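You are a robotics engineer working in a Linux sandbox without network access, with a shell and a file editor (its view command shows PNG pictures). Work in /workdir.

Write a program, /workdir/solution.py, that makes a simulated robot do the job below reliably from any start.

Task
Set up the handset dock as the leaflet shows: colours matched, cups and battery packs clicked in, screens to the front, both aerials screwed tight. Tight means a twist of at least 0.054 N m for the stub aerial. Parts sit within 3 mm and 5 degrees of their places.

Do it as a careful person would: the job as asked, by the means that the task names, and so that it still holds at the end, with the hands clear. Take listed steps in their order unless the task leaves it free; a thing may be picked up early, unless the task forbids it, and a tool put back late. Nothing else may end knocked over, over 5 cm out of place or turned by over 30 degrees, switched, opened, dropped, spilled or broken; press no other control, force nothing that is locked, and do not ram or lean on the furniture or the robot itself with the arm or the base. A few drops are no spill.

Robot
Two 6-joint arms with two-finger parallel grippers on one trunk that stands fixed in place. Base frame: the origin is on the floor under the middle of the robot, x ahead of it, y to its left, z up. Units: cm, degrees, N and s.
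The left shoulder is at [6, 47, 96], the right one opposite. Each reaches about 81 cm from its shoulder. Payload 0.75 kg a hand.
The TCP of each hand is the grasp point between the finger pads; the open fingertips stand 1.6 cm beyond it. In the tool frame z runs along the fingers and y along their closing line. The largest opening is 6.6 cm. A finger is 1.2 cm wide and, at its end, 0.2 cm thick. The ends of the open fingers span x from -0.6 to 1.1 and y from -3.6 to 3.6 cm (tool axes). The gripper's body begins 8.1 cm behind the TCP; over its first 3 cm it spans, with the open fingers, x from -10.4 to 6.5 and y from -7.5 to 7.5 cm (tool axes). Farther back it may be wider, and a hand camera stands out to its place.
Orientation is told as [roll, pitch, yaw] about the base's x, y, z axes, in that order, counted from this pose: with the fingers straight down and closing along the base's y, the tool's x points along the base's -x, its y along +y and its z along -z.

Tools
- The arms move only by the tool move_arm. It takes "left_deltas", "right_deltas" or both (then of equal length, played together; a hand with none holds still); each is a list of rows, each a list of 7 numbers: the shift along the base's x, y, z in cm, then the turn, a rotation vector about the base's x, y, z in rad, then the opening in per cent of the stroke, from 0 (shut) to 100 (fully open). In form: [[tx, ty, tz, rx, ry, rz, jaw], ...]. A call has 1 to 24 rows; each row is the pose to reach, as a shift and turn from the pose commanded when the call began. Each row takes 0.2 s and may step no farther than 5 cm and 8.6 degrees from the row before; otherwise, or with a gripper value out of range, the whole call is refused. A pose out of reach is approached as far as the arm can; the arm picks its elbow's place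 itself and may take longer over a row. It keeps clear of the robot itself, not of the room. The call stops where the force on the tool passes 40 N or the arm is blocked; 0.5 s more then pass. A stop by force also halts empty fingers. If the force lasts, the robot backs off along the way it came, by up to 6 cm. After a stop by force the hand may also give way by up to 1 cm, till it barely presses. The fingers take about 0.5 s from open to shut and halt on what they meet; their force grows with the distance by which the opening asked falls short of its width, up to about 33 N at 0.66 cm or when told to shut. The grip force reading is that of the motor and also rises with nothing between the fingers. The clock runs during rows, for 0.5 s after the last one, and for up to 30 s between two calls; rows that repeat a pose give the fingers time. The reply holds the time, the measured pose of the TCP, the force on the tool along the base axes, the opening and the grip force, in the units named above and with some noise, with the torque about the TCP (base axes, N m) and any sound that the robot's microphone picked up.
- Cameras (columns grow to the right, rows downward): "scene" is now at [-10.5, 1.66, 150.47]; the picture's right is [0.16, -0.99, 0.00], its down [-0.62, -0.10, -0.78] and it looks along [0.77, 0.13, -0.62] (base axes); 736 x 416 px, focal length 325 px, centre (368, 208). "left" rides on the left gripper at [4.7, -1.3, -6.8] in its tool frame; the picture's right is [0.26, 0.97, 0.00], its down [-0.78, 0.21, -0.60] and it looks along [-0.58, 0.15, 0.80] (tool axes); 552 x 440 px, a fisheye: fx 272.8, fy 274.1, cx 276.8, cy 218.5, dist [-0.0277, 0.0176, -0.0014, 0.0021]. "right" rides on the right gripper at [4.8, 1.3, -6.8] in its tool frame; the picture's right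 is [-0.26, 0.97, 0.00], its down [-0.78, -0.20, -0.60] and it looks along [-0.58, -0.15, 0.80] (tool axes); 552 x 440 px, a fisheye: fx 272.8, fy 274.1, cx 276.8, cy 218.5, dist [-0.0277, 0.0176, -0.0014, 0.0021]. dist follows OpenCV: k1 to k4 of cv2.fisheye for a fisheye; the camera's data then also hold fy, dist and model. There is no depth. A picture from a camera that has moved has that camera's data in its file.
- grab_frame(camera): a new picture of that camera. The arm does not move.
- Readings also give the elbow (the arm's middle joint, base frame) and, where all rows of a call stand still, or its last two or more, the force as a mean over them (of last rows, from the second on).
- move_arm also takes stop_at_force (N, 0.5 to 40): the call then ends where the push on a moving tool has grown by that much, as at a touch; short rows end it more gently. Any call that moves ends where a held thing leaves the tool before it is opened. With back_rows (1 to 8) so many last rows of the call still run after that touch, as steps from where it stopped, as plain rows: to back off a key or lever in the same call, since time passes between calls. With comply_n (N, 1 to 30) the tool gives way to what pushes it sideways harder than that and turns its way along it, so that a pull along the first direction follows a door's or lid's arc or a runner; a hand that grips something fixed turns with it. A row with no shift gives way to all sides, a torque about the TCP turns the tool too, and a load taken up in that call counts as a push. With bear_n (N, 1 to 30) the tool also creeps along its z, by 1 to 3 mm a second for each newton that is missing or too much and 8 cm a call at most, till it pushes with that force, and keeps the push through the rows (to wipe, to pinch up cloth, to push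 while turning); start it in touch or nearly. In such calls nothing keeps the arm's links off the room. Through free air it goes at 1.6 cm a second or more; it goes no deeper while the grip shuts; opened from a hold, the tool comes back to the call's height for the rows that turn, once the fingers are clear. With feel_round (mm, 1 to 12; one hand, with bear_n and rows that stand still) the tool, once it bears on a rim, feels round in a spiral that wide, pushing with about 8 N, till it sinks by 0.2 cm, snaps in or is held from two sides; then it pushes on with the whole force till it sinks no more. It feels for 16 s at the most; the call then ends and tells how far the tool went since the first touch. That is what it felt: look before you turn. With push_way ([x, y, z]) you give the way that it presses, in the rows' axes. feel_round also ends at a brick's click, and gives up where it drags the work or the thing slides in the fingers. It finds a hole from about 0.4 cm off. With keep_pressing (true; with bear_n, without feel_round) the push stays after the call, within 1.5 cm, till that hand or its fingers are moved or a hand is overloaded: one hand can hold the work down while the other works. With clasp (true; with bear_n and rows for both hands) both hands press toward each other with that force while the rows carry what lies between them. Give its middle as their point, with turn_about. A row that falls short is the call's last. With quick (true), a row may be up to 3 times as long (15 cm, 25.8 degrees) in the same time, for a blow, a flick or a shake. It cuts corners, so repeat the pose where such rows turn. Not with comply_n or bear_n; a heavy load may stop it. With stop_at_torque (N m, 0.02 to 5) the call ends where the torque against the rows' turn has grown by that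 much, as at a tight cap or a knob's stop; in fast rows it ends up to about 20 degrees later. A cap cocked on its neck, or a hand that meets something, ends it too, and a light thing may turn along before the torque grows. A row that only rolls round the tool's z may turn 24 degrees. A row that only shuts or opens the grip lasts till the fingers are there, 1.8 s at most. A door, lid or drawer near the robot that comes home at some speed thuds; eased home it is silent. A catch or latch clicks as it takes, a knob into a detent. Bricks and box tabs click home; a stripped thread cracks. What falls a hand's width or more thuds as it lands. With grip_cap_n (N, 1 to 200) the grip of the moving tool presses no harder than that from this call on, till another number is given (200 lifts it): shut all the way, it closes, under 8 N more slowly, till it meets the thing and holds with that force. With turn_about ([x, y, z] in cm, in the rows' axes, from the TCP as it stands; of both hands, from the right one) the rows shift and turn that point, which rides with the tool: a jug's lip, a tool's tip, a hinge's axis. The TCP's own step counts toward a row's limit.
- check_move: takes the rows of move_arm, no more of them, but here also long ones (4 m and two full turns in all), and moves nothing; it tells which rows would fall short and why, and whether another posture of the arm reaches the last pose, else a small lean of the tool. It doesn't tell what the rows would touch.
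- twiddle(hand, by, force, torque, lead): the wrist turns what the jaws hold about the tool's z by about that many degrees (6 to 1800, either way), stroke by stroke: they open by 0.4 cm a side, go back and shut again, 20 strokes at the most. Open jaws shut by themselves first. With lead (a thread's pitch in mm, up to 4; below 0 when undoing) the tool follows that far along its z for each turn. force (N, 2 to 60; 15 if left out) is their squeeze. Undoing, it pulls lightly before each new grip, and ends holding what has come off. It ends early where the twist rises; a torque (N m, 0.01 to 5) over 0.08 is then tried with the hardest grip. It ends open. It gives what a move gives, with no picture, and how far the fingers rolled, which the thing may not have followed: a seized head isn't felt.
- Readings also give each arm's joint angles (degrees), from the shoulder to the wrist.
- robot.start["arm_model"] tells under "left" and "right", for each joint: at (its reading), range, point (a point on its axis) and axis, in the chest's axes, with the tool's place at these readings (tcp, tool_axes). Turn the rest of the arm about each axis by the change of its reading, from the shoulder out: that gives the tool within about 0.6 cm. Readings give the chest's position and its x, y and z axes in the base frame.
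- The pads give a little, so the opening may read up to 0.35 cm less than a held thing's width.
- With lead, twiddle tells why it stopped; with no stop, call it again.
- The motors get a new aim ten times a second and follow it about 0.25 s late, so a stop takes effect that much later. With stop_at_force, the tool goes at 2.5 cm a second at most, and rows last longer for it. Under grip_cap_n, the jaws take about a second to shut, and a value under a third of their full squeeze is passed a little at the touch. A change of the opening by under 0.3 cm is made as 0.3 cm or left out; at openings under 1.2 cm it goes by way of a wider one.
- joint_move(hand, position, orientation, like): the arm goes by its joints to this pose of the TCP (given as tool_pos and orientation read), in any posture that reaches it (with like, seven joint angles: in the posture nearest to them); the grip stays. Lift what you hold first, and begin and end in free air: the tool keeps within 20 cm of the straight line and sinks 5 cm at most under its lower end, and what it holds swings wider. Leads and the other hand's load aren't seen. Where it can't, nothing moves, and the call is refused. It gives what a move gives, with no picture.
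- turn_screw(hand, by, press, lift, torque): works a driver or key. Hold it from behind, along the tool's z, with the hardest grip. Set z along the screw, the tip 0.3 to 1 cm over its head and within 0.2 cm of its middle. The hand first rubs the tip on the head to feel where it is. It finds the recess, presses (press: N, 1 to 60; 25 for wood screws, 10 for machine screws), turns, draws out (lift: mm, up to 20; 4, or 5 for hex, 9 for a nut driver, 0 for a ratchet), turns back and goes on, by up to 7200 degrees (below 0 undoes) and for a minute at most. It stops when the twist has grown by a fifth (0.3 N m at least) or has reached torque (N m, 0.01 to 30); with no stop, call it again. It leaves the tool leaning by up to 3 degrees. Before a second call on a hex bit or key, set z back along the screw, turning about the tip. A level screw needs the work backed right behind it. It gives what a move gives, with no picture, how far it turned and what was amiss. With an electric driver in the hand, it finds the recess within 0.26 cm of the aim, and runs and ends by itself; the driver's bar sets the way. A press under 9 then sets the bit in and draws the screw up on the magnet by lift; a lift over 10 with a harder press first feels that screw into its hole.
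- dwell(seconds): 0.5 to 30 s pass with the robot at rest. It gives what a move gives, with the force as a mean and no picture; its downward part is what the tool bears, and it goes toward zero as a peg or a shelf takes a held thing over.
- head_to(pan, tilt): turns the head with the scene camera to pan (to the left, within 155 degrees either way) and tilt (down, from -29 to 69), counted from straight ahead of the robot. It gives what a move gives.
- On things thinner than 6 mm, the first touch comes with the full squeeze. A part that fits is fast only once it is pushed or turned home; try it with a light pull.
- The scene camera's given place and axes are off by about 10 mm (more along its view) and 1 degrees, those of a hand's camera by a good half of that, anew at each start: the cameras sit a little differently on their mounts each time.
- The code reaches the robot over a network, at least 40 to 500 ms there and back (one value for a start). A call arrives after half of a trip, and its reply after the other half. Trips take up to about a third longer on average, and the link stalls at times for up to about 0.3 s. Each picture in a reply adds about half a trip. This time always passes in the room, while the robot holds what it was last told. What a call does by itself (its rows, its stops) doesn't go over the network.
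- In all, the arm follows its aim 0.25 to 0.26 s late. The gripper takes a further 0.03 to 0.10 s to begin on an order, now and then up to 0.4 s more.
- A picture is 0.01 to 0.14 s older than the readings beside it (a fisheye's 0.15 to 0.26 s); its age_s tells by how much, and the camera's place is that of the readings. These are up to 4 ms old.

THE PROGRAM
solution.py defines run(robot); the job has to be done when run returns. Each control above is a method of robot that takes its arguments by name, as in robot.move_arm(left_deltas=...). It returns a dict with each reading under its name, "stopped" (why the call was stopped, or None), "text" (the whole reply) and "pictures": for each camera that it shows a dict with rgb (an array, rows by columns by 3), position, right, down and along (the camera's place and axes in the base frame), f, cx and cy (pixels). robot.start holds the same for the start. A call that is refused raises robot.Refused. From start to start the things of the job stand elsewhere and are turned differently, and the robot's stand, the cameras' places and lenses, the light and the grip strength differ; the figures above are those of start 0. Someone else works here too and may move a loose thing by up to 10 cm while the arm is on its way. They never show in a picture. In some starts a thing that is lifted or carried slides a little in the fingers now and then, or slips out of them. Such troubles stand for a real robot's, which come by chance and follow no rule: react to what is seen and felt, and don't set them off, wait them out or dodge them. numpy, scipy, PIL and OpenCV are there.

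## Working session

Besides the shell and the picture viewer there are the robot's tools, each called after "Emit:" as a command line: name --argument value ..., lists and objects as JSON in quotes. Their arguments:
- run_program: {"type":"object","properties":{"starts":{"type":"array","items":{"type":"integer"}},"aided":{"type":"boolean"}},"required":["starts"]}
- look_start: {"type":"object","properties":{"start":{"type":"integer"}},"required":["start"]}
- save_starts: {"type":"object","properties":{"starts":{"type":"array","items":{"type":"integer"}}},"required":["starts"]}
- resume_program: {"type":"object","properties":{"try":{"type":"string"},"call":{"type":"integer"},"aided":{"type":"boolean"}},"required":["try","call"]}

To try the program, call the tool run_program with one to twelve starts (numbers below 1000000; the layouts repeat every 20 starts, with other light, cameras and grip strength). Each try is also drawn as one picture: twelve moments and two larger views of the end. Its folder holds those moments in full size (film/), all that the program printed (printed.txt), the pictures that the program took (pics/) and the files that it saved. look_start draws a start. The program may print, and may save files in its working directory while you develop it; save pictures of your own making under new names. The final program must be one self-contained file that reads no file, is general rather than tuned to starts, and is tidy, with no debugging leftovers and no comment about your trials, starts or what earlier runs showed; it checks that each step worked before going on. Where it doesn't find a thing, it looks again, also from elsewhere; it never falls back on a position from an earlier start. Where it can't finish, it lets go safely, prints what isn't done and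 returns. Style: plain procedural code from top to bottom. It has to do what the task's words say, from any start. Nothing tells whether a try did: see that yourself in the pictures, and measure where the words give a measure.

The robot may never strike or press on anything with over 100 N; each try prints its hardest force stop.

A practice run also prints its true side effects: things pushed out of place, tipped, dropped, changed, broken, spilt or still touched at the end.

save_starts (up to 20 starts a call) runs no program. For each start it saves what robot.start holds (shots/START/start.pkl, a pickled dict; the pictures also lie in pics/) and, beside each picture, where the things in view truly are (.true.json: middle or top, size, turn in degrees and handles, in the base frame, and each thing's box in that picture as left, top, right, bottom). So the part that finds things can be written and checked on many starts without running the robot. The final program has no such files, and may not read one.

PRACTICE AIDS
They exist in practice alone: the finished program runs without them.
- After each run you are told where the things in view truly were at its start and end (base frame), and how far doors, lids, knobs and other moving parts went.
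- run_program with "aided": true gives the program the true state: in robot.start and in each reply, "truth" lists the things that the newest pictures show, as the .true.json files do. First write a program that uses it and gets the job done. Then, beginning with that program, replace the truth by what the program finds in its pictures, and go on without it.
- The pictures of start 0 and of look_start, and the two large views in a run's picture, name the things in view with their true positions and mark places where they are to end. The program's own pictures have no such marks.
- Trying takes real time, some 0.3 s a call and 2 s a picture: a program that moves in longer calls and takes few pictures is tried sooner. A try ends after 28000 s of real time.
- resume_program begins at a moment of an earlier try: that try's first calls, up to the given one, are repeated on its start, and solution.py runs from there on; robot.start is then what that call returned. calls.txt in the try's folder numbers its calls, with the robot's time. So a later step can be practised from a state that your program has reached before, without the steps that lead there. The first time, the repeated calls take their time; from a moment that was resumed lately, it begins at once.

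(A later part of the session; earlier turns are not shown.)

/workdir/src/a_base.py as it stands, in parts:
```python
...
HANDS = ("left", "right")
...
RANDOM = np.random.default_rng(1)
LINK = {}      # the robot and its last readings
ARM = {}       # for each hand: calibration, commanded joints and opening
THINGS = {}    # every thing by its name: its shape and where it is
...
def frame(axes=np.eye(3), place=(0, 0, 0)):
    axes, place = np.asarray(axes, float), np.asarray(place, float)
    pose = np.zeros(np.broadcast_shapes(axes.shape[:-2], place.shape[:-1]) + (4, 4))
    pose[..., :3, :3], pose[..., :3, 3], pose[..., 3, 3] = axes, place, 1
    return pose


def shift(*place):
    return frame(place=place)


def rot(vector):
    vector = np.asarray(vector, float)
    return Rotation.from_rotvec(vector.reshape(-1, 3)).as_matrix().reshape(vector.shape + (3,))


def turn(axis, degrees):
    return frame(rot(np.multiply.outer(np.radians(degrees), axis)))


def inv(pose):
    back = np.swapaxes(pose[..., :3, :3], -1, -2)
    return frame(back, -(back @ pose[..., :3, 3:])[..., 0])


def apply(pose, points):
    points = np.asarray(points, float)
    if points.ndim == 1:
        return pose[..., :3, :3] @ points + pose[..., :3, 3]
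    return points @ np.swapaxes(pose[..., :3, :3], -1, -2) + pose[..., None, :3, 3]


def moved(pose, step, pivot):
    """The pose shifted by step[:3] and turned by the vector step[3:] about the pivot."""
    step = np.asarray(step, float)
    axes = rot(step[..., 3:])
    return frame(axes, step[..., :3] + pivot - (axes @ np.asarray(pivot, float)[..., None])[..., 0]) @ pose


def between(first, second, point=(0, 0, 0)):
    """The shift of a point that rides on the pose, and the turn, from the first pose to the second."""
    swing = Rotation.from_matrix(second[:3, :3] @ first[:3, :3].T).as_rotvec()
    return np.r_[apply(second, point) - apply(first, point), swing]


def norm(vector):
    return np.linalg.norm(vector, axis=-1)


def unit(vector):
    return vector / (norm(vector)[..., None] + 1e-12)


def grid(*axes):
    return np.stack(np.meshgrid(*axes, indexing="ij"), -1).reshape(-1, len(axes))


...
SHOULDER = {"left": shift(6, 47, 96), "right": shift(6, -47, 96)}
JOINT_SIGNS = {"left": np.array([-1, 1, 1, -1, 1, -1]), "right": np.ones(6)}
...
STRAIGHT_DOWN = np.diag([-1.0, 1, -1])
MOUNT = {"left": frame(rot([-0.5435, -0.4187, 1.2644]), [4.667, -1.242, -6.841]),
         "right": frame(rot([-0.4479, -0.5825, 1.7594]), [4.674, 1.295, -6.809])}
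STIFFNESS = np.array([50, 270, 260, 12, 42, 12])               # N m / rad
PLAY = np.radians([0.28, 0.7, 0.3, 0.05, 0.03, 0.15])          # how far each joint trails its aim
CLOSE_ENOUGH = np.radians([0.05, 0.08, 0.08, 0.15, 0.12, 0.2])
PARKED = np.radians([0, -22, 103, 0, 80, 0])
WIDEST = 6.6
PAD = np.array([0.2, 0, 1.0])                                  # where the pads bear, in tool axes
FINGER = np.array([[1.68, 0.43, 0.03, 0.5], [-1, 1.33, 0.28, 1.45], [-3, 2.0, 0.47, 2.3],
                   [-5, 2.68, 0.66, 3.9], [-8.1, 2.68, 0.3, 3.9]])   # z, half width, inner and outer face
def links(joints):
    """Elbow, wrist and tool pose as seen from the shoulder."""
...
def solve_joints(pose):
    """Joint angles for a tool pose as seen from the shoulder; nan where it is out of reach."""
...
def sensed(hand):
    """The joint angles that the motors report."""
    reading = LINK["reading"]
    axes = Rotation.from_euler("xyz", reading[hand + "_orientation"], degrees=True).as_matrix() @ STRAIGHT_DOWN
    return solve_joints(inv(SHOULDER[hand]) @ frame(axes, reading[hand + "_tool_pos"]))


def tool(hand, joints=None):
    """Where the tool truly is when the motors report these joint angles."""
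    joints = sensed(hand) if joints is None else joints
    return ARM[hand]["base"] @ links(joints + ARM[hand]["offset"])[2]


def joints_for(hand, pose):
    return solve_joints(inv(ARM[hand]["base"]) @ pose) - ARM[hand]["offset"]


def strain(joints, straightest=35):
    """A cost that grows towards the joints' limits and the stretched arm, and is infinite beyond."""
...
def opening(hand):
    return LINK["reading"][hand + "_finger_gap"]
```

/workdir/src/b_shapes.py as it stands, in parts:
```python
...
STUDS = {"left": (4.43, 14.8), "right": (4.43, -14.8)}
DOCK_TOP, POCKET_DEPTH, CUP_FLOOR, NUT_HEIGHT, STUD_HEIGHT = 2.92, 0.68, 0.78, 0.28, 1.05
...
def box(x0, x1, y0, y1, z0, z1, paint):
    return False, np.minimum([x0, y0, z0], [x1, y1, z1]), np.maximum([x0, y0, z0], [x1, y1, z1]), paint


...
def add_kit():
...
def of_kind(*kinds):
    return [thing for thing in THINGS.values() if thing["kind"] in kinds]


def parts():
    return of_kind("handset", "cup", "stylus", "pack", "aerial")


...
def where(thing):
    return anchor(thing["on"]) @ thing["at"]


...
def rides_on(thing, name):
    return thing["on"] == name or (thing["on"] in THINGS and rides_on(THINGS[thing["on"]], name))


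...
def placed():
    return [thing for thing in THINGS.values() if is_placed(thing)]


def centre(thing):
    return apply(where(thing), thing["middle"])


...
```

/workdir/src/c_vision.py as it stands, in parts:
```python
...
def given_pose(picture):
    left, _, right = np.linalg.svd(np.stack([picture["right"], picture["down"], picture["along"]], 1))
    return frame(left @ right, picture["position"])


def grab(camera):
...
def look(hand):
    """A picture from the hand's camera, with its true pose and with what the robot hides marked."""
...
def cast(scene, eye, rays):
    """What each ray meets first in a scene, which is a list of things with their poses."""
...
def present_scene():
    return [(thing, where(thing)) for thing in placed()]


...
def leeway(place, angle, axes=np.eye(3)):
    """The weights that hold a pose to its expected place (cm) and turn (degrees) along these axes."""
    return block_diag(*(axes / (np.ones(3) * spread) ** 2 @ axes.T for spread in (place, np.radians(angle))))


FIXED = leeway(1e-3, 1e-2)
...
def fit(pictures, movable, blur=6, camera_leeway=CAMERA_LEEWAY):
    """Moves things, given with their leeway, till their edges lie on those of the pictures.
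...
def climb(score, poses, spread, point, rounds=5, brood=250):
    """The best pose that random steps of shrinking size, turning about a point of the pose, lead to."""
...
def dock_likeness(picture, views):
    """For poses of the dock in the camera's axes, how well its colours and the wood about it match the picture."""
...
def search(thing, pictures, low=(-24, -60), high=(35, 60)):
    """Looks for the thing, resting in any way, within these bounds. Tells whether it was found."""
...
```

```bash
cd /workdir/src; cat > d_motion.py <<'EOF'


# ---------------------------------------------------------------- room to move

# Space off the board that is left to the leaflet, to whatever lies at the sides, and to the robot's stand.
KEEP_OUT = [box(22, 60, -30, 40, -5, 30, None), box(-24, 60, 47, 80, -5, 5, None),
            box(-24, 60, -80, -47, -5, 7, None), box(-70, -24, -80, 80, -5, 10, None)]


def fill(low, high, radius):
    """Spheres (x, y, z, radius) that fill a box."""
    low, high = np.add(low, radius), np.subtract(high, radius)
    counts = np.ceil(np.maximum(high - low, 0) / (1.5 * radius) - 0.01).astype(int) + 1
    centres = grid(*[np.linspace(a, b, n) if n > 1 else [(a + b) / 2] for a, b, n in zip(low, high, counts)])
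    return np.c_[centres, np.full(len(centres), radius)]


def hand_spheres():
    """Spheres in tool axes; the last column tells to which side each goes when the fingers open."""
    finger = []
    for z in (1.4, 0.9, 0.3, -0.4, -1.2, -2.2, -3.4, -4.8, -6.6):
        half, inner, outer = (np.interp(-z, -FINGER[:, 0], FINGER[:, k]) for k in (1, 2, 3))
        finger.append(fill([PAD[0] - half, inner, z], [PAD[0] + half, outer, z], (outer - inner) / 2))
    finger = np.vstack(finger)
    body = np.vstack([fill([-2.4, -7.7, -11.1], [2.8, 7.7, -8.0], 1.55), fill([-10.6, -2.4, -13], [-5.6, 2.4, -8.4], 1.4),
                      fill([3.6, -2.2, -9.4], [6.7, 2.2, -6.3], 1.2), fill([-6, -2, -14], [4, 2, -10], 2),
                      fill([-3.2, -3.2, -23], [3.2, 3.2, -10], 3.2)])
    return np.vstack([np.c_[spheres, np.full(len(spheres), side)]
                      for spheres, side in ((finger, 1), (finger * [1, -1, 1, 1], -1), (body, 0))])


HAND_SPHERES = hand_spheres()
HAND_SLOP = 0.1 * norm(HAND_SPHERES[:, :3] - 1.5 * Z)     # farther from the fingertips, more room is wanted


def other_hand(hand):
    return HANDS[hand == "left"]


def load_of(hand):
    return [thing for thing in parts() if rides_on(thing, hand)]


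def hand_at(poses, gaps):
    """The centres of the hand's spheres at these tool poses and openings."""
    return apply(poses, HAND_SPHERES[:, :3] + np.multiply.outer(np.multiply.outer(gaps, HAND_SPHERES[:, 4] / 2), Y))


def arm_spheres(hand, joints, gap):
    """Centres and radii of spheres over hand and forearm, for each row of joint angles."""
    base = ARM[hand]["base"]
    elbow, wrist, pose = links(joints + ARM[hand]["offset"])
    forearm = apply(base, wrist[:, None] + np.linspace(0.1, 1, 7)[:, None] * (elbow - wrist)[:, None])
    return np.concatenate([hand_at(base @ pose, gap), forearm], 1), np.r_[HAND_SPHERES[:, 3], [3.5] * 7]


def blocks_of(things):
    """The things as boxes: the pose of the middle and half the size."""
    blocks = []
    for thing in things:
        pose = where(thing)
        if thing["name"] == "dock":
            blocks.append((pose @ shift(0, 0, DOCK_TOP / 2), thing["half"] * [1, 1, 0] + DOCK_TOP / 2 * Z))
            blocks += [(pose @ shift(x, y, DOCK_TOP), np.array([0.5, 0.5, STUD_HEIGHT])) for x, y in STUDS.values()]
        else:
            blocks.append((pose @ shift(*thing["middle"]), thing["half"]))
    return blocks


def room(centres, radii, wanted, blocks):
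    """For each row of spheres, the smallest gap to the blocks as a share of the gap wanted; 1 at most."""
    least = np.ones(len(centres))
    lowest, highest = (centres - (radii + wanted)[:, None]).min(1), (centres + (radii + wanted)[:, None]).max(1)
    for pose, half in blocks:
        reach = np.abs(pose[:3, :3]) @ half
        near = np.flatnonzero(((lowest < pose[:3, 3] + reach) & (highest > pose[:3, 3] - reach)).all(1) & (least > -1))
        outside = np.abs((centres[near] - pose[:3, 3]) @ pose[:3, :3]) - half
        gaps = norm(np.maximum(outside, 0)) + np.minimum(outside.max(2), 0) - radii
        least[near] = np.minimum(least[near], (gaps / wanted).min(1))
    return least


def hand_room(poses, gaps, things):
    """The room that the hand has among the things when it works at these poses."""
    centres, body = hand_at(poses, gaps), HAND_SPHERES[:, 4] == 0
    keep_out = [(shift(*(low + high) / 2), (high - low) / 2) for _, low, high, _ in KEEP_OUT]
    return np.minimum(room(centres, HAND_SPHERES[:, 3], 0.3 + HAND_SLOP, blocks_of(things)),
                      room(centres[:, body], HAND_SPHERES[body, 3], HAND_SLOP[body], keep_out))


def travel_room(hand, joints, gap):
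    """The room that the arm and its load have when they pass through these joint angles."""
    load, other = load_of(hand), other_hand(hand)
    centres, radii = arm_spheres(hand, joints, gap)
    wanted = 1.5 + np.r_[HAND_SLOP, [2] * 7]
    for thing in load:
        spheres = fill(thing["middle"] - thing["half"], thing["middle"] + thing["half"], min(thing["half"].min(), 0.9))
        carried = apply(tool(hand, joints) @ inv(tool(hand)) @ where(thing), spheres[:, :3])
        centres, radii, wanted = np.concatenate([centres, carried], 1), np.r_[radii, spheres[:, 3]], np.r_[wanted, [2] * len(spheres)]
    blocks = blocks_of(thing for thing in placed() if not rides_on(thing, hand))
    blocks += [(shift(*(low + high) / 2), (high - low) / 2) for _, low, high, _ in KEEP_OUT]
    if LINK["unknown"] > 0:
        blocks.append((shift(0, 0, 0), np.array([40, 70, LINK["unknown"]])))
    others, sizes = arm_spheres(other, sensed(other)[None], opening(other))
    blocks += [(shift(*point), np.full(3, size + 1)) for point, size in zip(others[0, ::2], sizes[::2]) if size > 1]
    return room(centres, radii, wanted, blocks)


# ---------------------------------------------------------------- moving

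def call(tool_name, **arguments):
    reply = getattr(LINK["robot"], tool_name)(**arguments)
    LINK["reading"] = reply
    LINK["clicks"] += any(word in line for line in reply["text"].splitlines() if "heard" in line for word in ("snap", "click"))
    dev_call(tool_name, arguments, reply)  # DEV
    return reply


def dense(path, step=3.5):
    """The path of joint angles with enough points put between for the tool to make only small steps."""
    points = [path[:1]]
    for start, end in zip(path, path[1:]):
        poses = links(np.linspace(start, end, 9))[2]
        length = norm(np.diff(poses[:, :3, 3], axis=0)).max() / step
        swing = Rotation.from_matrix(poses[1:, :3, :3] @ np.swapaxes(poses[:-1, :3, :3], 1, 2)).magnitude().max() / 0.125
        points.append(np.linspace(start, end, 2 + int(8 * max(length, swing)))[1:])
    return np.vstack(points)


def send(hand, path, rest=0, **options):
    """Commands the joints along the path. Tells whether the robot went through with it."""
    arm = ARM[hand]
    path = np.array([arm["aim"], *path] + [path[-1]] * rest)
    path[1:, 2], path[1:, 4] = np.maximum(path[1:, 2], np.radians(17)), np.maximum(path[1:, 4], np.radians(10))
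    path = dense(path)[1:]
    for piece in np.array_split(path, (len(path) + 23) // 24):
        start = links(arm["aim"])[2]
        rows = [[*between(start, pose).tolist(), 100 * arm["jaw"] / WIDEST] for pose in links(piece)[2]]
        reply = call("move_arm", **{hand + "_deltas": rows}, **options)
        arm["aim"] = piece[-1]
        if reply["stopped"] or "out of reach" in reply["text"]:
            arm["aim"], arm["astray"] = sensed(hand), True
            return False
    return True


def set_aim(hand, joints):
    """Goes to these joint angles by an absolute command, after which the robot's aim is known for sure."""
    pose = SHOULDER[hand] @ links(joints)[2]
    angles = Rotation.from_matrix(pose[:3, :3] @ STRAIGHT_DOWN).as_euler("xyz", degrees=True)
    like = np.insert(np.degrees(joints * JOINT_SIGNS[hand]), 2, 0)
    try:
        reply = call("joint_move", hand=hand, position=pose[:3, 3].tolist(), orientation=angles.tolist(), like=like.tolist())
    except LINK["robot"].Refused:
        return
    ARM[hand].update(aim=sensed(hand) if reply["stopped"] else joints, astray=bool(reply["stopped"]))


def grip(hand, width, **options):
    ARM[hand]["jaw"] = float(np.clip(width, 0, WIDEST))
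    return send(hand, [ARM[hand]["aim"]], 1, **options)


def route(hand, goal, gap):
    """Joint angles to pass on the way to the goal: the arm rises by its shoulder as far as it must."""
    start = sensed(hand)
    needed = min(0.95, 0.85 * travel_room(hand, np.array([start, goal]), gap).min())
    rises = grid(*[[0, 0.06, 0.13, 0.22, 0.35, 0.5]] * 2)
    best = -np.inf, None
    for first, second in rises[np.argsort(norm(rises))]:
        path = np.array([start - first * np.eye(6)[1], goal - second * np.eye(6)[1], goal])
        least = travel_room(hand, dense(np.vstack([start, path]), 1.5), gap).min()
        if least > best[0]:
            best = least, path
        if least >= needed:
            break
    return best[1]


def travel(hand, goal, jaw=None):
    """Goes through free air to these joint angles. Tells whether it got there."""
    arm = ARM[hand]
    if not np.isfinite(goal).all():
        return False
    if arm["astray"]:
        set_aim(hand, sensed(hand) + arm["bias"] - 0.02 * np.eye(6)[1])
    if jaw is not None:
        arm["jaw"] = jaw
    path = route(hand, goal, max(arm["jaw"], opening(hand)))
    path[-1] += PLAY * np.sign(goal - path[-2] if norm(goal - path[-2]) else goal - sensed(hand)) / 2
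    distinct = [k for k in range(3) if k == 2 or norm(path[k] - path[k + 1]) > 0.02]
    return send(hand, path[distinct] + arm["bias"], 1)


def park(hand):
    if np.abs(sensed(hand) - PARKED).max() > 0.1:
        travel(hand, PARKED)


def give_for(hand, force, point):
    """How far beyond their place the joints must be aimed for the tool to push with this force at this point."""
    joints = sensed(hand)
    poses = tool(hand, np.vstack([joints, joints + 1e-5 * np.eye(6)]))
    places = apply(poses, apply(inv(poses[0]), point)) / 100
    return (places[1:] - places[0]) / 1e-5 @ force / STIFFNESS


def nudge(hand, target, push=None, point=None, step=1.0, rest=0):
    """One straight move to the target that allows for the play in the joints; in touch, with a push (N) at a point."""
    arm, start, here = ARM[hand], sensed(hand), tool(hand)
    way = between(here, target)
    count = 1 + int(max(norm(way[:3]) / step, norm(way[3:]) / (0.08 * step)))
    path = joints_for(hand, moved(here, np.outer(np.arange(1, count + 1) / count, way), here[:3, 3])) - start
    path = path[np.isfinite(path).all(1)]
    if not len(path):
        return False
    if push is not None:
        path += give_for(hand, np.asarray(push, float), target[:3, 3] if point is None else point)
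    side = np.sign(path[-1]) * (np.abs(path[-1]) > CLOSE_ENOUGH)
    went = send(hand, start + path * np.abs(side) + arm["bias"] + PLAY * side, rest)
    if went and push is None:
        travelled, lag = sensed(hand) - start, arm["aim"] - sensed(hand)
        bias = np.clip(arm["bias"], lag - PLAY, lag + PLAY)
        bias = np.where(np.abs(travelled) > 1.2 * CLOSE_ENOUGH, 0.6 * bias + 0.4 * (lag - PLAY * np.sign(travelled)),
                        bias + 0.3 * side * np.minimum(np.abs(path[-1]), 0.002))
        arm["bias"] = np.clip(bias, arm["bias"] - 0.012, arm["bias"] + 0.012)
    return went


def settle(hand, target, within, tries, point=PAD, upright=0.5):
    """Nudges till a point of the tool is within so many cm of its target; errors in height count by `upright`."""
    for attempt in range(tries + 1):
        error = between(tool(hand), target, point)
        if norm(error[:3] * [1, 1, upright]) < within and norm(error[3:]) < 0.008 + 0.05 * within:
            return True
        if attempt == tries or not nudge(hand, target):
            return False


def lifted(pose, height):
    return frame(place=np.multiply.outer(height, Z)) @ pose


def descend(hand, target, within=0.12):
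    """Comes straight down on the target from above it. Tells whether nothing was in the way."""
    height = tool(hand)[2, 3] - target[2, 3]
    settle(hand, lifted(target, height), 2 * within, 3, upright=0.2)
    for stop in np.linspace(height, 0.3, 2 + int(height / 2.2))[1:]:
        if not nudge(hand, lifted(target, stop)):
            return False
        if tool(hand)[2, 3] - target[2, 3] > stop + 0.9:
            bias = ARM[hand]["bias"]
            nudge(hand, lifted(target, stop))
            if tool(hand)[2, 3] - target[2, 3] > stop + 0.9:
                ARM[hand]["bias"] = bias
                return False
        settle(hand, lifted(target, stop), 2.5 * within, 2, upright=0)
    return True


def rise(hand, height):
    """Goes straight up, or as far as the arm reaches."""
    target = lifted(tool(hand), height)
    nudge(hand, lifted(tool(hand), min(height, 1.5)), step=0.5)
    return nudge(hand, target, step=1.5, rest=1)


# ---------------------------------------------------------------- looking about

def viewpoints(hand, point, nearest, farthest, count=900):
    """Joint angles from which the hand's camera has a clear view of the point, with their costs and the camera's places."""
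    lean = np.c_[RANDOM.normal(0, 0.5, (count, 2)), np.zeros(count)]
    axes = rot(lean) @ turn(Z, RANDOM.uniform(0, 360, count))[:, :3, :3] @ STRAIGHT_DOWN
    eye, distance = ARM[hand]["mount"][:3, 3], RANDOM.uniform(nearest, farthest, count)
    poses = frame(axes, point) @ frame(place=-eye - np.outer(distance, unit(np.array([-0.33, -0.04 * eye[1], 1]))))
    joints, eyes = joints_for(hand, poses), apply(poses, eye)
    cost = strain(joints)
    keep = np.flatnonzero(np.isfinite(cost) & (eyes[:, 2] - point[2] > 0.3 * distance))
    keep = keep[travel_room(hand, joints[keep], WIDEST) >= 1]
    scene = [(thing, pose) for thing, pose in present_scene() if (np.abs(apply(inv(pose), point) - thing["middle"]) > thing["half"] + 0.3).any()]
    keep = keep[cast(scene, point, unit(eyes[keep] - point))["depth"] > distance[keep]]
    return joints[keep], cost[keep], eyes[keep]


def look_at(point, hands=HANDS, distances=(15, 24), unlike=()):
    """A picture of the point by whichever of the hands can best take it, from another side than these pictures."""
    choices = []
    for hand in hands:
        joints, cost, eyes = viewpoints(hand, point, *distances)
        cost = cost + 0.25 * np.abs(joints - sensed(hand)).max(1) + 0.04 * norm(eyes - point) - 0.6 * unit(eyes - point)[:, 2]
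        for picture in unlike:
            cost += 4 * np.maximum(unit(eyes - point) @ unit(picture["pose"][:3, 3] - point) - 0.5, 0)
        if len(cost):
            choices.append((cost.min(), hand, joints[cost.argmin()]))
    if not choices:
        return []
    _, hand, joints = min(choices, key=lambda choice: choice[0])
    if not load_of(other_hand(hand)):
        park(other_hand(hand))
    travel(hand, joints, WIDEST)
    return [look(hand)]


def find_dock():
    """The dock's pose in the robot's base frame, or None."""
    tilts = [(0, 52), (0, 42), (20, 50), (-20, 50), (0, 62)]
    for pan, tilt in tilts:
        call("head_to", pan=pan, tilt=tilt)
        picture = grab("scene")

        def score(poses):
            return dock_likeness(picture, inv(picture["pose"]) @ poses)
        guesses = grid(np.arange(24, 76, 1.5), np.arange(-30, 31, 2.0), [70, 75, 80], [-24, -12, 0, 12, 24])
        poses = frame(place=guesses[:, :3]) @ turn(Z, guesses[:, 3])
        scores = np.concatenate([score(some) for some in np.array_split(poses, 10)])
        pose, merit = climb(score, poses[np.argsort(-scores)[:8]], [1, 1, 2, 0, 0, 0.08], np.zeros(3))
        picture["pose"] = inv(pose) @ picture["pose"]
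        camera = fit([picture], [(THINGS["dock"], FIXED)], 2, leeway([2, 2, 3], [0.3, 0.3, 4]))[0]
        dev_note("dock", merit, pose[:3, 3], THINGS["dock"]["support"], (given_pose(picture) @ inv(camera))[:3, 3])  # DEV
        if merit > 0.6 and THINGS["dock"]["support"] > 0.4:
            return given_pose(picture) @ inv(camera)
    return None


def solve_arm(hand, shots, base):
    """Fits the arm's base, its joints' offsets and its camera's mount to where the camera was seen to be."""
    joints, cameras = (np.array(column) for column in zip(*shots))
    spread = np.r_[2, 2, 2, 0.015, 0.015, 0.04, 0.03, 0.03, 0.03, 0.06, 0.06, 0.06, 0.4, 0.4, 0.6, 0.007, 0.007, 0.007]

    def model(values):
        values = values * spread
        return dict(base=moved(base, values[:6], np.zeros(3)), offset=values[6:12],
                    mount=MOUNT[hand] @ frame(rot(values[15:]), values[12:15]))

    def misfit(values):
        arm = model(values)
        error = arm["base"] @ links(joints + arm["offset"])[2] @ arm["mount"] @ inv(cameras)
        return np.r_[np.c_[error[:, :3, 3] / 0.06, Rotation.from_matrix(error[:, :3, :3]).as_rotvec() / 0.004].ravel(), values]
    values = least_squares(misfit, np.zeros(18)).x
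    values = least_squares(misfit, values, loss="soft_l1").x
    ARM[hand].update(model(values))
    dev_note("arm", hand, len(shots), "rms", np.sqrt((misfit(values)[:-18].reshape(-1, 6) ** 2).mean(0)), values * spread)  # DEV
    return np.abs(misfit(values)[:-18]).reshape(-1, 6).max(1)


def calibrate(hand):
    """Views the dock from many postures. Returns the pictures, or None if the arm could not be pinned down."""
    dock, base, shots, pictures, tried = THINGS["dock"], ARM[hand]["base"], [], [], [PARKED]
    side = 1 if hand == "left" else -1
    for attempt in range(22):
        point = np.array([0, side * RANDOM.uniform(-3, 12), DOCK_TOP + 1.5])
        joints, cost, eyes = viewpoints(hand, point, 22, 32)
        if not len(joints):
            continue
        novelty = norm((joints[:, None] - tried) * [3, 1.5, 1.5, 1, 1.5, 0.6]).min(1) * min(attempt / 2, 1)
        cost += 0.5 * np.abs(joints - sensed(hand)).max(1) - 2 * novelty - 3 * np.minimum(unit(eyes - point)[:, 2], 0.8)
        tried.append(joints[cost.argmin()])
        travel(hand, tried[-1], WIDEST)
        picture = look(hand)
        if len(shots) < 5:
            spread, wrist = np.array([1.5, 1.5, 1.5, 0.07, 0.07, 0.07]), apply(picture["pose"], -8 * Z)
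            guesses = moved(picture["pose"], RANDOM.normal(size=(3000, 6)) * spread, wrist)
            picture["pose"], _ = climb(lambda poses: dock_likeness(picture, inv(poses)), guesses, spread / 2, 25 * Z, 7)
        camera = fit([picture], [(dock, FIXED)], 10, leeway(2, 4))[0]
        dev_note("view", np.degrees(picture["joints"]), dock["support"], dock["shown"])  # DEV
        if dock["support"] > 0.55 and dock["shown"] > 200:
            shots.append((picture["joints"], camera))
            pictures.append(picture)
            misfits = solve_arm(hand, shots, base)
            if len(shots) > 5 and misfits.max() > 6:
                del shots[misfits.argmax()], pictures[misfits.argmax()]
                misfits = solve_arm(hand, shots, base)
            if len(shots) >= 10 and misfits.max() <= 6:
                for picture, (_, camera) in zip(pictures, shots):
                    picture["pose"] = camera
                return pictures
    return None
EOF
cat > dev.py <<'EOF'


import pickle as _pk, time as _tm, os as _os
np.set_printoptions(suppress=True, linewidth=220, precision=2)
DEV = dict(n=0, calls=0, fits=0)


def dev_note(*a):
    a = [round(float(x), 2) if isinstance(x, (float, np.floating)) else x for x in a]
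    open('log.txt', 'a').write(f"[{DEV['calls']} {LINK['reading']['t']:.0f}s cpu{_tm.process_time():.0f}] " + ' '.join(map(str, a)) + '\n')


def dev_state():
    return dict(ARM={h: dict(a) for h, a in ARM.items()}, things={n: {k: t[k] for k in t if k not in ('low', 'high', 'outline', 'paint', 'tint', 'is_rod', 'middle', 'half')} for n, t in THINGS.items()},
                link={k: v for k, v in LINK.items() if k not in ('robot', 'reading', 'pattern')}, reading={k: v for k, v in LINK['reading'].items() if k not in ('pictures', 'text', 'truth', 'arm_model')}, calls=DEV['calls'])


def dev_picture(camera, picture):
    DEV['calls'] += 1
    picture['id'] = (DEV['calls'], camera)
    _pk.dump((DEV['calls'], dev_state()), open('states.pkl', 'ab'))


def dev_fit(pictures, movable, poses, steps):
    DEV['fits'] += 1
    _pk.dump(dict(n=DEV['fits'], pics=[(p.get('id'), p['pose']) for p in pictures], names=[t['name'] for t, _ in movable], prior=[w for _, w in movable], poses=poses, steps=steps, state=dev_state()), open('fits.pkl', 'ab'))
    dev_note('    fit', DEV['fits'], [p.get('id', (0,))[0] for p in pictures], *[f"| {t['name']} {t['support']:.2f} {t['shown']:.0f} {s[:3]} {np.degrees(s[3:]).round(1)}" for (t, _), s in zip(movable, steps)],
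             'cam', steps[len(movable), :3], np.degrees(steps[len(movable), 3:]).round(1))


_STD = ('tool_pos', 'orientation', 'contact_force', 'mean force', 'moment', 'finger_gap', 'finger_force', 'joint angles', 'elbow', 'joints allow')


def dev_call(name, arguments, reply):
    DEV['calls'] += 1
    odd = [l for l in reply['text'].split('\n') if l and not any(s in l for s in _STD) and not l.startswith(('t:', 'chest', 'head pan', 'truth', 'stops so far'))]
    if odd or reply['stopped']:
        dev_note('  !!', name, reply['stopped'], odd)
    h = arguments.get('hand') or ('left' if 'left_deltas' in arguments else 'right')
    if 'aim' in ARM.get(h, {}):
        _pk.dump(dict(n=DEV['calls'], h=h, name=name, q=sensed(h), tool=tool(h), bias=ARM[h]['bias'], before=ARM[h]['aim'], rows=arguments.get(h + '_deltas'),
                      F=reply.get(h + '_mean force', reply[h + '_contact_force']), M=reply[h + '_moment'], gap=opening(h), t=reply['t']), open('calls.pkl', 'ab'))


def dev_part(tag, hand, thing, goal, point=(0, 0, 0)):
    e = between(np.eye(4), inv(goal) @ where(thing), point)
    r = LINK['reading']
    dev_note('      ', tag, e[:3], np.degrees(e[3:]).round(1), 'F', np.round(r.get(hand + '_mean force', r[hand + '_contact_force'])), 'M', r[hand + '_moment'], 'gap', opening(hand))


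def dev_restore(path, calls):
    f = open(path, 'rb')
    while True:
        n, s = _pk.load(f)
        if n == calls:
            break
    ARM.update(s['ARM']); LINK.update(s['link']); DEV['calls'] = 0
    for n, t in s['things'].items():
        THINGS[n].update(t)
EOF
cat > e_job.py <<'EOF'


def wake(robot):
    LINK.update(robot=robot, reading=robot.start, clicks=0, unknown=13)
    add_kit()
    for hand in HANDS:
        ARM[hand] = dict(base=SHOULDER[hand], offset=np.zeros(6), mount=MOUNT[hand], aim=sensed(hand), astray=True,
                         bias=np.radians([0, 0.2, -0.7, 0, 0, 0]), jaw=WIDEST)
        ARM[hand]["given_mount"] = inv(tool(hand)) @ given_pose(robot.start["pictures"][hand])


def run(robot):
    wake(robot)
    for hand in HANDS:
        set_aim(hand, PARKED)
    dock = find_dock()
    for hand in HANDS:
        ARM[hand]["base"] = inv(dock) @ SHOULDER[hand]
    pictures = []
    for hand in HANDS:
        calibrate(hand)
        side = 1 if hand == "left" else -1
        for spot in ([-9, 18, 1], [0, 32, 1], [-8, 30, 1]) if hand == "left" else ([-3, -24, 3], [0, -32, 3], [-8, -30, 3]):
            pictures += look_at(np.array(spot, float), [hand], (24, 32), pictures[-2:])
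        park(hand)
    for thing in of_kind("handset") + of_kind("cup") + of_kind("stylus") + of_kind("pack") + of_kind("aerial"):
        found = search(thing, pictures)
        dev_note(thing["name"], found, centre(thing) if found else None)
    look("left")
EOF
cat > ../dev/mk.sh <<'EOF'
# usage: mk.sh [job file] ; "final" strips the DEV lines
cd /workdir/src
if [ "$1" = final ]; then cat a_base.py b_shapes.py c_vision.py d_motion.py e_*.py | grep -v '# DEV$' > ../solution.py
else cat a_base.py dev.py b_shapes.py c_vision.py d_motion.py e_*.py $1 > ../solution.py; fi
cd ..; python3 -c "import solution" && wc -l solution.py
EOF
cd ..; sh dev/mk.sh; python3 - <<'EOF'
import solution as s, numpy as np
print(len(s.HAND_SPHERES)); e,w,p=s.links(s.PARKED); print(e,w,p)
print(np.degrees(s.solve_joints(p)))
EOF
```

```text
1176 solution.py
94
[-5.72  0.   30.05] [23.91  0.   34.74] [[-0.95  0.    0.33 30.42]
 [ 0.    1.    0.    0.  ]
 [-0.33  0.   -0.95 15.85]
 [ 0.    0.    0.    1.  ]]
[  0. -22. 103.   0.  80.   0.]
```

Emit:
run_program --starts '[100,102,107,113]'

```text
start 100: the program ran to its end; ended at 153 s after 69 calls; force stops 0; side effects: none; picture: runs/013_start100/film.png
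truly, at the start (base frame, cm): blue handset middle [59.0, 31.5, 76.9], turned -88.0 degrees; blue stylus middle [46.2, -34.9, 81.0], turned -90.0 degrees; green handset middle [59.0, 40.0, 76.9], turned -92.0 degrees; green stylus middle [46.2, -23.9, 81.0], turned -90.0 degrees; yellow handset middle [59.0, 23.0, 76.9], turned -89.0 degrees; yellow stylus middle [46.2, -29.4, 81.0], turned -90.0 degrees; blue cup middle [63.0, -34.0, 77.7], turned -86.0 degrees; battery pack middle [44.5, 26.0, 76.5], turned -93.0 degrees; green cup middle [63.0, -23.5, 77.7], turned -93.0 degrees; battery pack middle [44.5, 18.0, 76.5], turned -88.0 degrees; yellow cup middle [54.5, -29.5, 77.7], turned -88.0 degrees; battery pack middle [44.5, 10.0, 76.5], turned -86.0 degrees; stub aerial middle [53.5, -21.5, 80.2], turned -90.0 degrees; stub aerial middle [53.5, -37.5, 80.2], turned -90.0 degrees; dock board middle [53.0, 1.0, 76.4], turned -90.0 degrees; charging dock middle [56.5, 1.0, 77.6], turned -90.0 degrees
truly, at the end (base frame, cm): blue handset middle [59.0, 31.5, 76.9], turned -88.0 degrees; blue stylus middle [46.2, -34.9, 81.0], turned -90.0 degrees; green handset middle [59.0, 40.0, 76.9], turned -92.0 degrees; green stylus middle [46.2, -23.9, 81.0], turned -90.0 degrees; yellow handset middle [59.0, 23.0, 76.9], turned -89.0 degrees; yellow stylus middle [46.2, -29.4, 81.0], turned -90.0 degrees; blue cup middle [63.0, -34.0, 77.7], turned -86.0 degrees; battery pack middle [44.5, 26.0, 76.5], turned -93.0 degrees; green cup middle [63.0, -23.5, 77.7], turned -93.0 degrees; battery pack middle [44.5, 18.0, 76.5], turned -88.0 degrees; yellow cup middle [54.5, -29.5, 77.7], turned -88.0 degrees; battery pack middle [44.5, 10.0, 76.5], turned -86.0 degrees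; stub aerial middle [53.5, -21.5, 80.2], turned -90.0 degrees; stub aerial middle [53.5, -37.5, 80.2], turned -90.0 degrees; teal t-shirt middle [47.1, -58.6, 78.7], its own corners (two of the hem, then the upper outer ends) [[47.0, -66.6, 75.2], [46.0, -59.2, 75.1], [56.4, -53.7, 75.1], [38.8, -64.0, 75.1]], the middle of its top edge [48.4, -50.3, 75.5], 19% lying open
truly, parts that move: left drawer of the table slides from 0 (shut) to 310 (open) mm: 0 at the start, 0 to 0 on the way, 0 at the end; right drawer of the table slides from 0 (shut) to 310 (open) mm: 0 at the start, 0 to 0 on the way, 0 at the end

start 102: the program ran to its end; ended at 168 s after 77 calls; force stops 0; side effects: none; picture: runs/013_start102/film.png
truly, at the start (base frame, cm): blue handset middle [44.0, 31.5, 76.9], turned -88.0 degrees; blue stylus middle [31.2, -34.9, 81.0], turned -90.0 degrees; green handset middle [44.0, 40.0, 76.9], turned -92.0 degrees; green stylus middle [31.2, -23.9, 81.0], turned -90.0 degrees; yellow handset middle [44.0, 23.0, 76.9], turned -89.0 degrees; yellow stylus middle [31.2, -29.4, 81.0], turned -90.0 degrees; blue cup middle [48.0, -34.0, 77.7], turned -86.0 degrees; battery pack middle [29.5, 26.0, 76.5], turned -93.0 degrees; green cup middle [48.0, -23.5, 77.7], turned -93.0 degrees; battery pack middle [29.5, 18.0, 76.5], turned -88.0 degrees; yellow cup middle [39.5, -29.5, 77.7], turned -88.0 degrees; battery pack middle [29.5, 10.0, 76.5], turned -86.0 degrees; stub aerial middle [38.5, -21.5, 80.2], turned -90.0 degrees; stub aerial middle [38.5, -37.5, 80.2], turned -90.0 degrees; charging dock middle [41.5, 1.0, 77.6], turned -90.0 degrees; dock board middle [38.0, 1.0, 76.4], turned -90.0 degrees
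truly, at the end (base frame, cm): blue handset middle [44.0, 31.5, 76.9], turned -88.0 degrees; blue stylus middle [31.2, -34.9, 81.0], turned -90.0 degrees; green handset middle [44.0, 40.0, 76.9], turned -92.0 degrees; green stylus middle [31.2, -23.9, 81.0], turned -90.0 degrees; yellow handset middle [44.0, 23.0, 76.9], turned -89.0 degrees; yellow stylus middle [31.2, -29.4, 81.0], turned -90.0 degrees; blue cup middle [48.0, -34.0, 77.7], turned -86.0 degrees; battery pack middle [29.5, 26.0, 76.5], turned -93.0 degrees; green cup middle [48.0, -23.5, 77.7], turned -93.0 degrees; battery pack middle [29.5, 18.0, 76.5], turned -88.0 degrees; yellow cup middle [39.5, -29.5, 77.7], turned -88.0 degrees; battery pack middle [29.5, 10.0, 76.5], turned -86.0 degrees; stub aerial middle [38.5, -21.5, 80.2], turned -90.0 degrees; stub aerial middle [38.5, -37.5, 80.2], turned -90.0 degrees; teal t-shirt middle [32.1, -58.6, 78.7], its own corners (two of the hem, then the upper outer ends) [[32.0, -66.6, 75.2], [31.0, -59.2, 75.1], [41.4, -53.7, 75.1], [23.8, -64.0, 75.1]], the middle of its top edge [33.4, -50.2, 75.5], 19% lying open; washcloth middle [53.0, -54.8, 77.2], its own corners [[51.9, -59.6, 75.3], [59.1, -50.8, 75.3], [49.6, -52.7, 78.9], [43.7, -61.8, 75.3]], 28% lying open

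start 107: the program ran to its end; ended at 145 s after 68 calls; force stops 0; side effects: none; picture: runs/013_start107/film.png
truly, at the start (base frame, cm): blue handset middle [59.0, 31.5, 76.9], turned -88.0 degrees; blue stylus middle [46.2, -34.9, 81.0], turned -90.0 degrees; green handset middle [60.9, 39.2, 76.9], turned -83.0 degrees; green stylus middle [46.2, -23.9, 81.0], turned -90.0 degrees; yellow handset middle [59.0, 23.0, 76.9], turned -89.0 degrees; yellow stylus middle [46.2, -29.4, 81.0], turned -90.0 degrees; blue cup middle [62.0, -32.2, 77.7], turned -72.0 degrees; battery pack middle [43.6, 24.2, 76.5], turned 89.0 degrees; green cup middle [63.0, -23.5, 77.7], turned -93.0 degrees; battery pack middle [44.5, 18.0, 76.5], turned -88.0 degrees; yellow cup middle [54.5, -29.5, 77.7], turned -88.0 degrees; battery pack middle [44.5, 10.0, 76.5], turned -86.0 degrees; stub aerial middle [53.5, -21.5, 80.2], turned -90.0 degrees; stub aerial middle [53.5, -37.5, 80.2], turned -90.0 degrees; dock board middle [53.0, 1.0, 76.4], turned -90.0 degrees; charging dock middle [56.5, 1.0, 77.6], turned -90.0 degrees
truly, at the end (base frame, cm): blue handset middle [59.0, 31.5, 76.9], turned -88.0 degrees; blue stylus middle [46.2, -34.9, 81.0], turned -90.0 degrees; green handset middle [60.9, 39.2, 76.9], turned -83.0 degrees; green stylus middle [46.2, -23.9, 81.0], turned -90.0 degrees; yellow handset middle [59.0, 23.0, 76.9], turned -89.0 degrees; yellow stylus middle [46.2, -29.4, 81.0], turned -90.0 degrees; blue cup middle [62.0, -32.2, 77.7], turned -72.0 degrees; battery pack middle [43.6, 24.2, 76.5], turned 89.0 degrees; green cup middle [63.0, -23.5, 77.7], turned -93.0 degrees; battery pack middle [44.5, 18.0, 76.5], turned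 -88.0 degrees; yellow cup middle [54.5, -29.5, 77.7], turned -88.0 degrees; battery pack middle [44.5, 10.0, 76.5], turned -86.0 degrees; stub aerial middle [53.5, -21.5, 80.2], turned -90.0 degrees; stub aerial middle [53.5, -37.5, 80.2], turned -90.0 degrees; teal t-shirt middle [47.1, -58.6, 78.7], its own corners (two of the hem, then the upper outer ends) [[47.1, -66.6, 75.2], [46.0, -59.2, 75.1], [56.5, -53.7, 75.1], [38.9, -64.0, 75.1]], the middle of its top edge [48.4, -50.2, 75.5], 19% lying open
truly, parts that move: left drawer of the table slides from 0 (shut) to 310 (open) mm: 0 at the start, 0 to 0 on the way, 0 at the end; right drawer of the table slides from 0 (shut) to 310 (open) mm: 0 at the start, 0 to 0 on the way, 0 at the end

start 113: the program ran to its end; ended at 146 s after 63 calls; force stops 0; side effects: none; picture: runs/013_start113/film.png
truly, at the start (base frame, cm): blue handset middle [49.0, 26.5, 76.9], turned -88.0 degrees; blue stylus middle [36.2, -39.9, 81.0], turned -90.0 degrees; green handset middle [49.0, 35.0, 76.9], turned -92.0 degrees; green stylus middle [36.2, -28.9, 81.0], turned -90.0 degrees; yellow handset middle [49.0, 18.0, 76.9], turned -89.0 degrees; yellow stylus middle [36.2, -34.4, 81.0], turned -90.0 degrees; blue cup middle [53.0, -39.0, 77.7], turned -86.0 degrees; battery pack middle [34.5, 21.0, 76.5], turned -93.0 degrees; green cup middle [53.0, -28.5, 77.7], turned -93.0 degrees; battery pack middle [34.5, 13.0, 76.5], turned -88.0 degrees; yellow cup middle [45.8, -34.3, 77.7], turned -112.0 degrees; battery pack middle [34.5, 5.0, 76.5], turned -86.0 degrees; stub aerial middle [43.5, -26.5, 80.2], turned -90.0 degrees; stub aerial middle [43.5, -42.5, 80.2], turned -90.0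 degrees; charging dock middle [46.5, -4.0, 77.6], turned -90.0 degrees; dock board middle [43.0, -4.0, 76.4], turned -90.0 degrees
truly, at the end (base frame, cm): blue handset middle [49.0, 26.5, 76.9], turned -88.0 degrees; blue stylus middle [36.2, -39.9, 81.0], turned -90.0 degrees; green handset middle [49.0, 35.0, 76.9], turned -92.0 degrees; green stylus middle [36.2, -28.9, 81.0], turned -90.0 degrees; yellow handset middle [49.0, 18.0, 76.9], turned -89.0 degrees; yellow stylus middle [36.2, -34.4, 81.0], turned -90.0 degrees; blue cup middle [53.0, -39.0, 77.7], turned -86.0 degrees; battery pack middle [34.5, 21.0, 76.5], turned -93.0 degrees; green cup middle [53.0, -28.5, 77.7], turned -93.0 degrees; battery pack middle [34.5, 13.0, 76.5], turned -88.0 degrees; yellow cup middle [45.8, -34.3, 77.7], turned -112.0 degrees; battery pack middle [34.5, 5.0, 76.5], turned -86.0 degrees; stub aerial middle [43.5, -26.5, 80.2], turned -90.0 degrees; stub aerial middle [43.5, -42.5, 80.2], turned -90.0 degrees; teal t-shirt middle [37.1, -63.6, 78.7], its own corners (two of the hem, then the upper outer ends) [[37.0, -71.6, 75.2], [35.9, -64.2, 75.1], [46.4, -58.7, 75.1], [28.8, -69.0, 75.1]], the middle of its top edge [38.4, -55.2, 75.5], 19% lying open; washcloth middle [58.0, -59.8, 77.2], its own corners [[56.9, -64.6, 75.3], [64.1, -55.8, 75.3], [54.6, -57.7, 78.9], [48.7, -66.8, 75.3]], 28% lying open
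truly, parts that move: left drawer of the table slides from 0 (shut) to 310 (open) mm: 0 at the start, 0 to 0 on the way, 0 at the end; right drawer of the table slides from 0 (shut) to 310 (open) mm: 0 at the start, 0 to 0 on the way, 0 at the end
```

```bash
cd /workdir; grep -v '   fit' runs/013_start100/log.txt | grep -v guess | cut -c1-230 | awk '!/ arm /||/ 10 rms/' | head -60; for s in 102 107 113; do echo == $s; grep -E 'dock 0.* \[.*\] 0|10 rms|True|False|!!' runs/013_start$s/log.txt | grep -v ' fit' | cut -c1-220; done
```

```text
[4 5s cpu1] dock 0.79 [61.68  3.23 71.75] 0.61 [57.06  3.06 76.82]
[6 9s cpu1] view [-28.76  16.76  92.56 -34.28  45.34 -43.84] 0.7 1024.63
[9 17s cpu2] view [-56.33  42.29  61.69  42.21  78.23  38.41] 0.69 1051.87
[11 20s cpu2] view [-25.58  43.87  50.54 -22.32  69.52 122.96] 0.7 954.52
[13 25s cpu3] view [-53.41  23.75  83.12  28.3   37.23 152.51] 0.63 821.19
[16 36s cpu3] view [ -58.4    23.37   85.17   29.47   35.75 -149.57] 0.71 1055.57
[18 38s cpu3] view [ -41.65   41.52   53.83    0.71   65.19 -109.82] 0.59 585.03
[20 42s cpu3] view [  -9.91   43.77   61.51  -49.52   73.92 -110.97] 0.7 887.4
[22 45s cpu4] view [ -27.47   29.78   79.46  -39.25   42.03 -144.49] 0.77 810.94
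[25 55s cpu4] view [-56.59  11.34 111.03  61.08  28.23   3.07] 0.78 922.62
[27 57s cpu4] view [-50.81  24.49  78.62  22.59  48.89  53.81] 0.69 901.36
[27 57s cpu4] arm left 10 rms [0.84 0.63 1.16 0.32 0.97 0.43] [ 0.89  1.28  1.48  0.   -0.   -0.01  0.02  0.01 -0.    0.01  0.05  0.02 -0.27 -0.19  0.14  0.    0.    0.  ]
[37 79s cpu5] view [34.56 32.7  72.83 32.6  48.08 53.09] 0.77 870.87
[39 82s cpu5] view [ 8.49 39.23 60.66 50.5  83.88 51.37] 0.52 951.69
[42 92s cpu5] view [ 56.19  12.36 110.34 -74.73  29.68 -67.69] 0.73 936.82
[44 95s cpu6] view [ 68.24  54.9   39.05 -53.89  84.7  -82.02] 0.86 793.45
[46 100s cpu6] view [  28.67   40.17   56.49   27.42   58.02 -163.44] 0.53 814.05
[48 103s cpu6] view [  45.66   29.25   80.5   -23.76   42.33 -144.77] 0.78 954.05
[50 107s cpu7] view [ 44.71  36.67  48.1  -12.23  77.21 -80.17] 0.74 981.14
[52 113s cpu7] view [ 70.26  39.52  64.74 -41.12  61.32 106.28] 0.7 893.51
[54 116s cpu7] view [47.07 38.85 49.8  -2.26 71.48 98.94] 0.76 819.6
[56 121s cpu8] view [ 21.76  16.53 105.98  76.29  33.74  84.06] 0.61 904.08
[58 125s cpu8] view [ 50.55  11.87 103.07 -24.45  34.31 111.95] 0.83 655.62
[60 129s cpu8] view [ 31.4   37.7   54.95  31.39  60.21 128.82] 0.64 877.2
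[60 129s cpu8] arm right 10 rms [0.65 0.52 0.51 0.9  1.03 0.44] [ 0.96  2.03  1.17 -0.    0.    0.    0.01  0.   -0.   -0.02  0.01  0.02 -0.19  0.65  0.3  -0.    0.01  0.01]
[68 145s cpu8] blue handset False None
[68 145s cpu9] green handset True [ 2.64 38.99  1.3 ]
[68 145s cpu10] yellow handset False None
[68 145s cpu11] blue cup True [  6.44 -34.97   2.1 ]
[68 145s cpu12] green cup True [  6.48 -24.5    2.1 ]
[68 145s cpu14] yellow cup False None
[68 145s cpu14] blue stylus False None
[68 145s cpu14] green stylus False None
[68 145s cpu14] yellow stylus False None
[68 145s cpu15] pack 1 True [-11.98   9.     0.89]
[68 145s cpu15] pack 2 True [-11.95  17.03   0.9 ]
[68 145s cpu16] pack 3 False None
[68 145s cpu16] aerial 1 True [ -3.06 -22.45   4.55]
[68 145s cpu16] aerial 2 True [ -3.02 -38.53   4.55]
== 102
[4 5s cpu1] dock 0.81 [47.49  1.47 69.09] 0.65 [44.03  1.07 73.74]
[29 57s cpu5] arm left 10 rms [0.5  0.56 0.44 0.52 1.35 0.27] [ 1.8  -0.28 -1.25 -0.01 -0.01  0.01  0.02  0.01 -0.   -0.02 -0.02 -0.03 -0.09 -0.47  0.15 -0.01  0.01  0.  ]
[69 139s cpu9] arm right 10 rms [0.63 0.48 0.74 0.93 1.55 0.82] [ 1.99  0.79 -2.01 -0.01  0.    0.03  0.01  0.   -0.   -0.06  0.01  0.02  0.14 -0.77  0.49  0.    0.01  0.01]
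[76 157s cpu10] blue handset True [ 2.55 30.53  1.3 ]
[76 157s cpu11] green handset False None
[76 157s cpu12] yellow handset False None
[76 157s cpu12] blue cup False None
[76 157s cpu13] green cup True [  6.68 -24.52   2.11]
[76 157s cpu15] yellow cup True [ -1.92 -30.51   2.12]
[76 157s cpu15] blue stylus False None
[76 157s cpu15] green stylus False None
[76 157s cpu16] yellow stylus True [-10.4  -30.29   5.38]
[76 157s cpu17] pack 1 True [-11.96  25.05   0.9 ]
[76 157s cpu18] pack 2 True [-11.94  17.02   0.9 ]
[76 157s cpu19] pack 3 False None
[76 157s cpu20] aerial 1 False None
[76 157s cpu20] aerial 2 False None
== 107
[4 5s cpu1] dock 0.81 [61.48  2.07 70.25] 0.71 [57.65  1.91 74.44]
[26 50s cpu4] arm left 10 rms [0.61 0.64 0.49 0.4  0.81 0.38] [ 1.27  0.42 -0.17 -0.01 -0.01 -0.    0.02  0.01  0.   -0.02  0.01 -0.01  0.21 -0.33  1.89  0.01 -0.01 -0.01]
[58 115s cpu8] arm right 10 rms [0.58 0.46 0.49 0.74 0.68 0.43] [ 1.54  1.37 -1.09 -0.01 -0.    0.01  0.01 -0.    0.01 -0.05  0.02  0.03 -0.56  0.33  0.25  0.   -0.    0.  ]
[67 137s cpu8] blue handset False None
[67 137s cpu8] green handset False None
[67 137s cpu9] yellow handset True [ 2.63 21.93  1.3 ]
[67 137s cpu10] blue cup True [  5.58 -33.22   2.11]
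[67 137s cpu11] green cup True [  6.53 -24.56   2.1 ]
[67 137s cpu12] yellow cup False None
[67 137s cpu13] blue stylus False None
[67 137s cpu13] green stylus False None
[67 137s cpu13] yellow stylus True [-10.42 -30.14   5.37]
[67 137s cpu14] pack 1 True [-11.96   8.87   0.91]
[67 137s cpu14] pack 2 True [-12.85  23.15   0.91]
[67 137s cpu14] pack 3 True [-11.95  16.92   0.91]
[67 137s cpu15] aerial 1 True [ -3.06 -38.4    4.56]
[67 137s cpu15] aerial 2 True [ -2.9  -22.46   4.55]
== 113
[4 5s cpu1] dock 0.81 [50.52 -1.8  71.5 ] 0.61 [47.75 -1.93 75.11]
[26 58s cpu4] arm left 10 rms [0.84 0.46 0.7  0.66 0.98 0.53] [ 0.76  0.85 -0.38  0.   -0.   -0.02  0.01  0.01 -0.    0.06  0.04  0.01  0.16 -0.16  1.08  0.01 -0.   -0.  ]
[54 121s cpu8] arm right 10 rms [0.54 0.69 0.77 0.72 0.98 0.49] [ 2.72  1.02  0.43  0.   -0.01 -0.01 -0.01  0.02 -0.    0.09  0.02  0.01 -0.46  0.45  1.69 -0.    0.01  0.01]
[62 139s cpu8] blue handset False None
[62 139s cpu8] green handset False None
[62 139s cpu9] yellow handset False None
[62 139s cpu10] blue cup True [  6.64 -35.06   2.1 ]
[62 139s cpu10] green cup True [  6.6  -24.39   2.11]
[62 139s cpu11] yellow cup True [ -0.62 -30.29   2.12]
[62 139s cpu11] blue stylus False None
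[62 139s cpu11] green stylus False None
[62 139s cpu12] yellow stylus True [-10.21 -30.4    5.42]
[62 139s cpu12] pack 1 True [-11.99   8.96   0.9 ]
[62 139s cpu13] pack 2 True [-11.93  24.96   0.9 ]
[62 139s cpu13] pack 3 True [-11.99  16.88   0.9 ]
[62 139s cpu14] aerial 1 True [ -2.94 -38.52   4.55]
[62 139s cpu14] aerial 2 True [ -2.86 -22.42   4.56]
```

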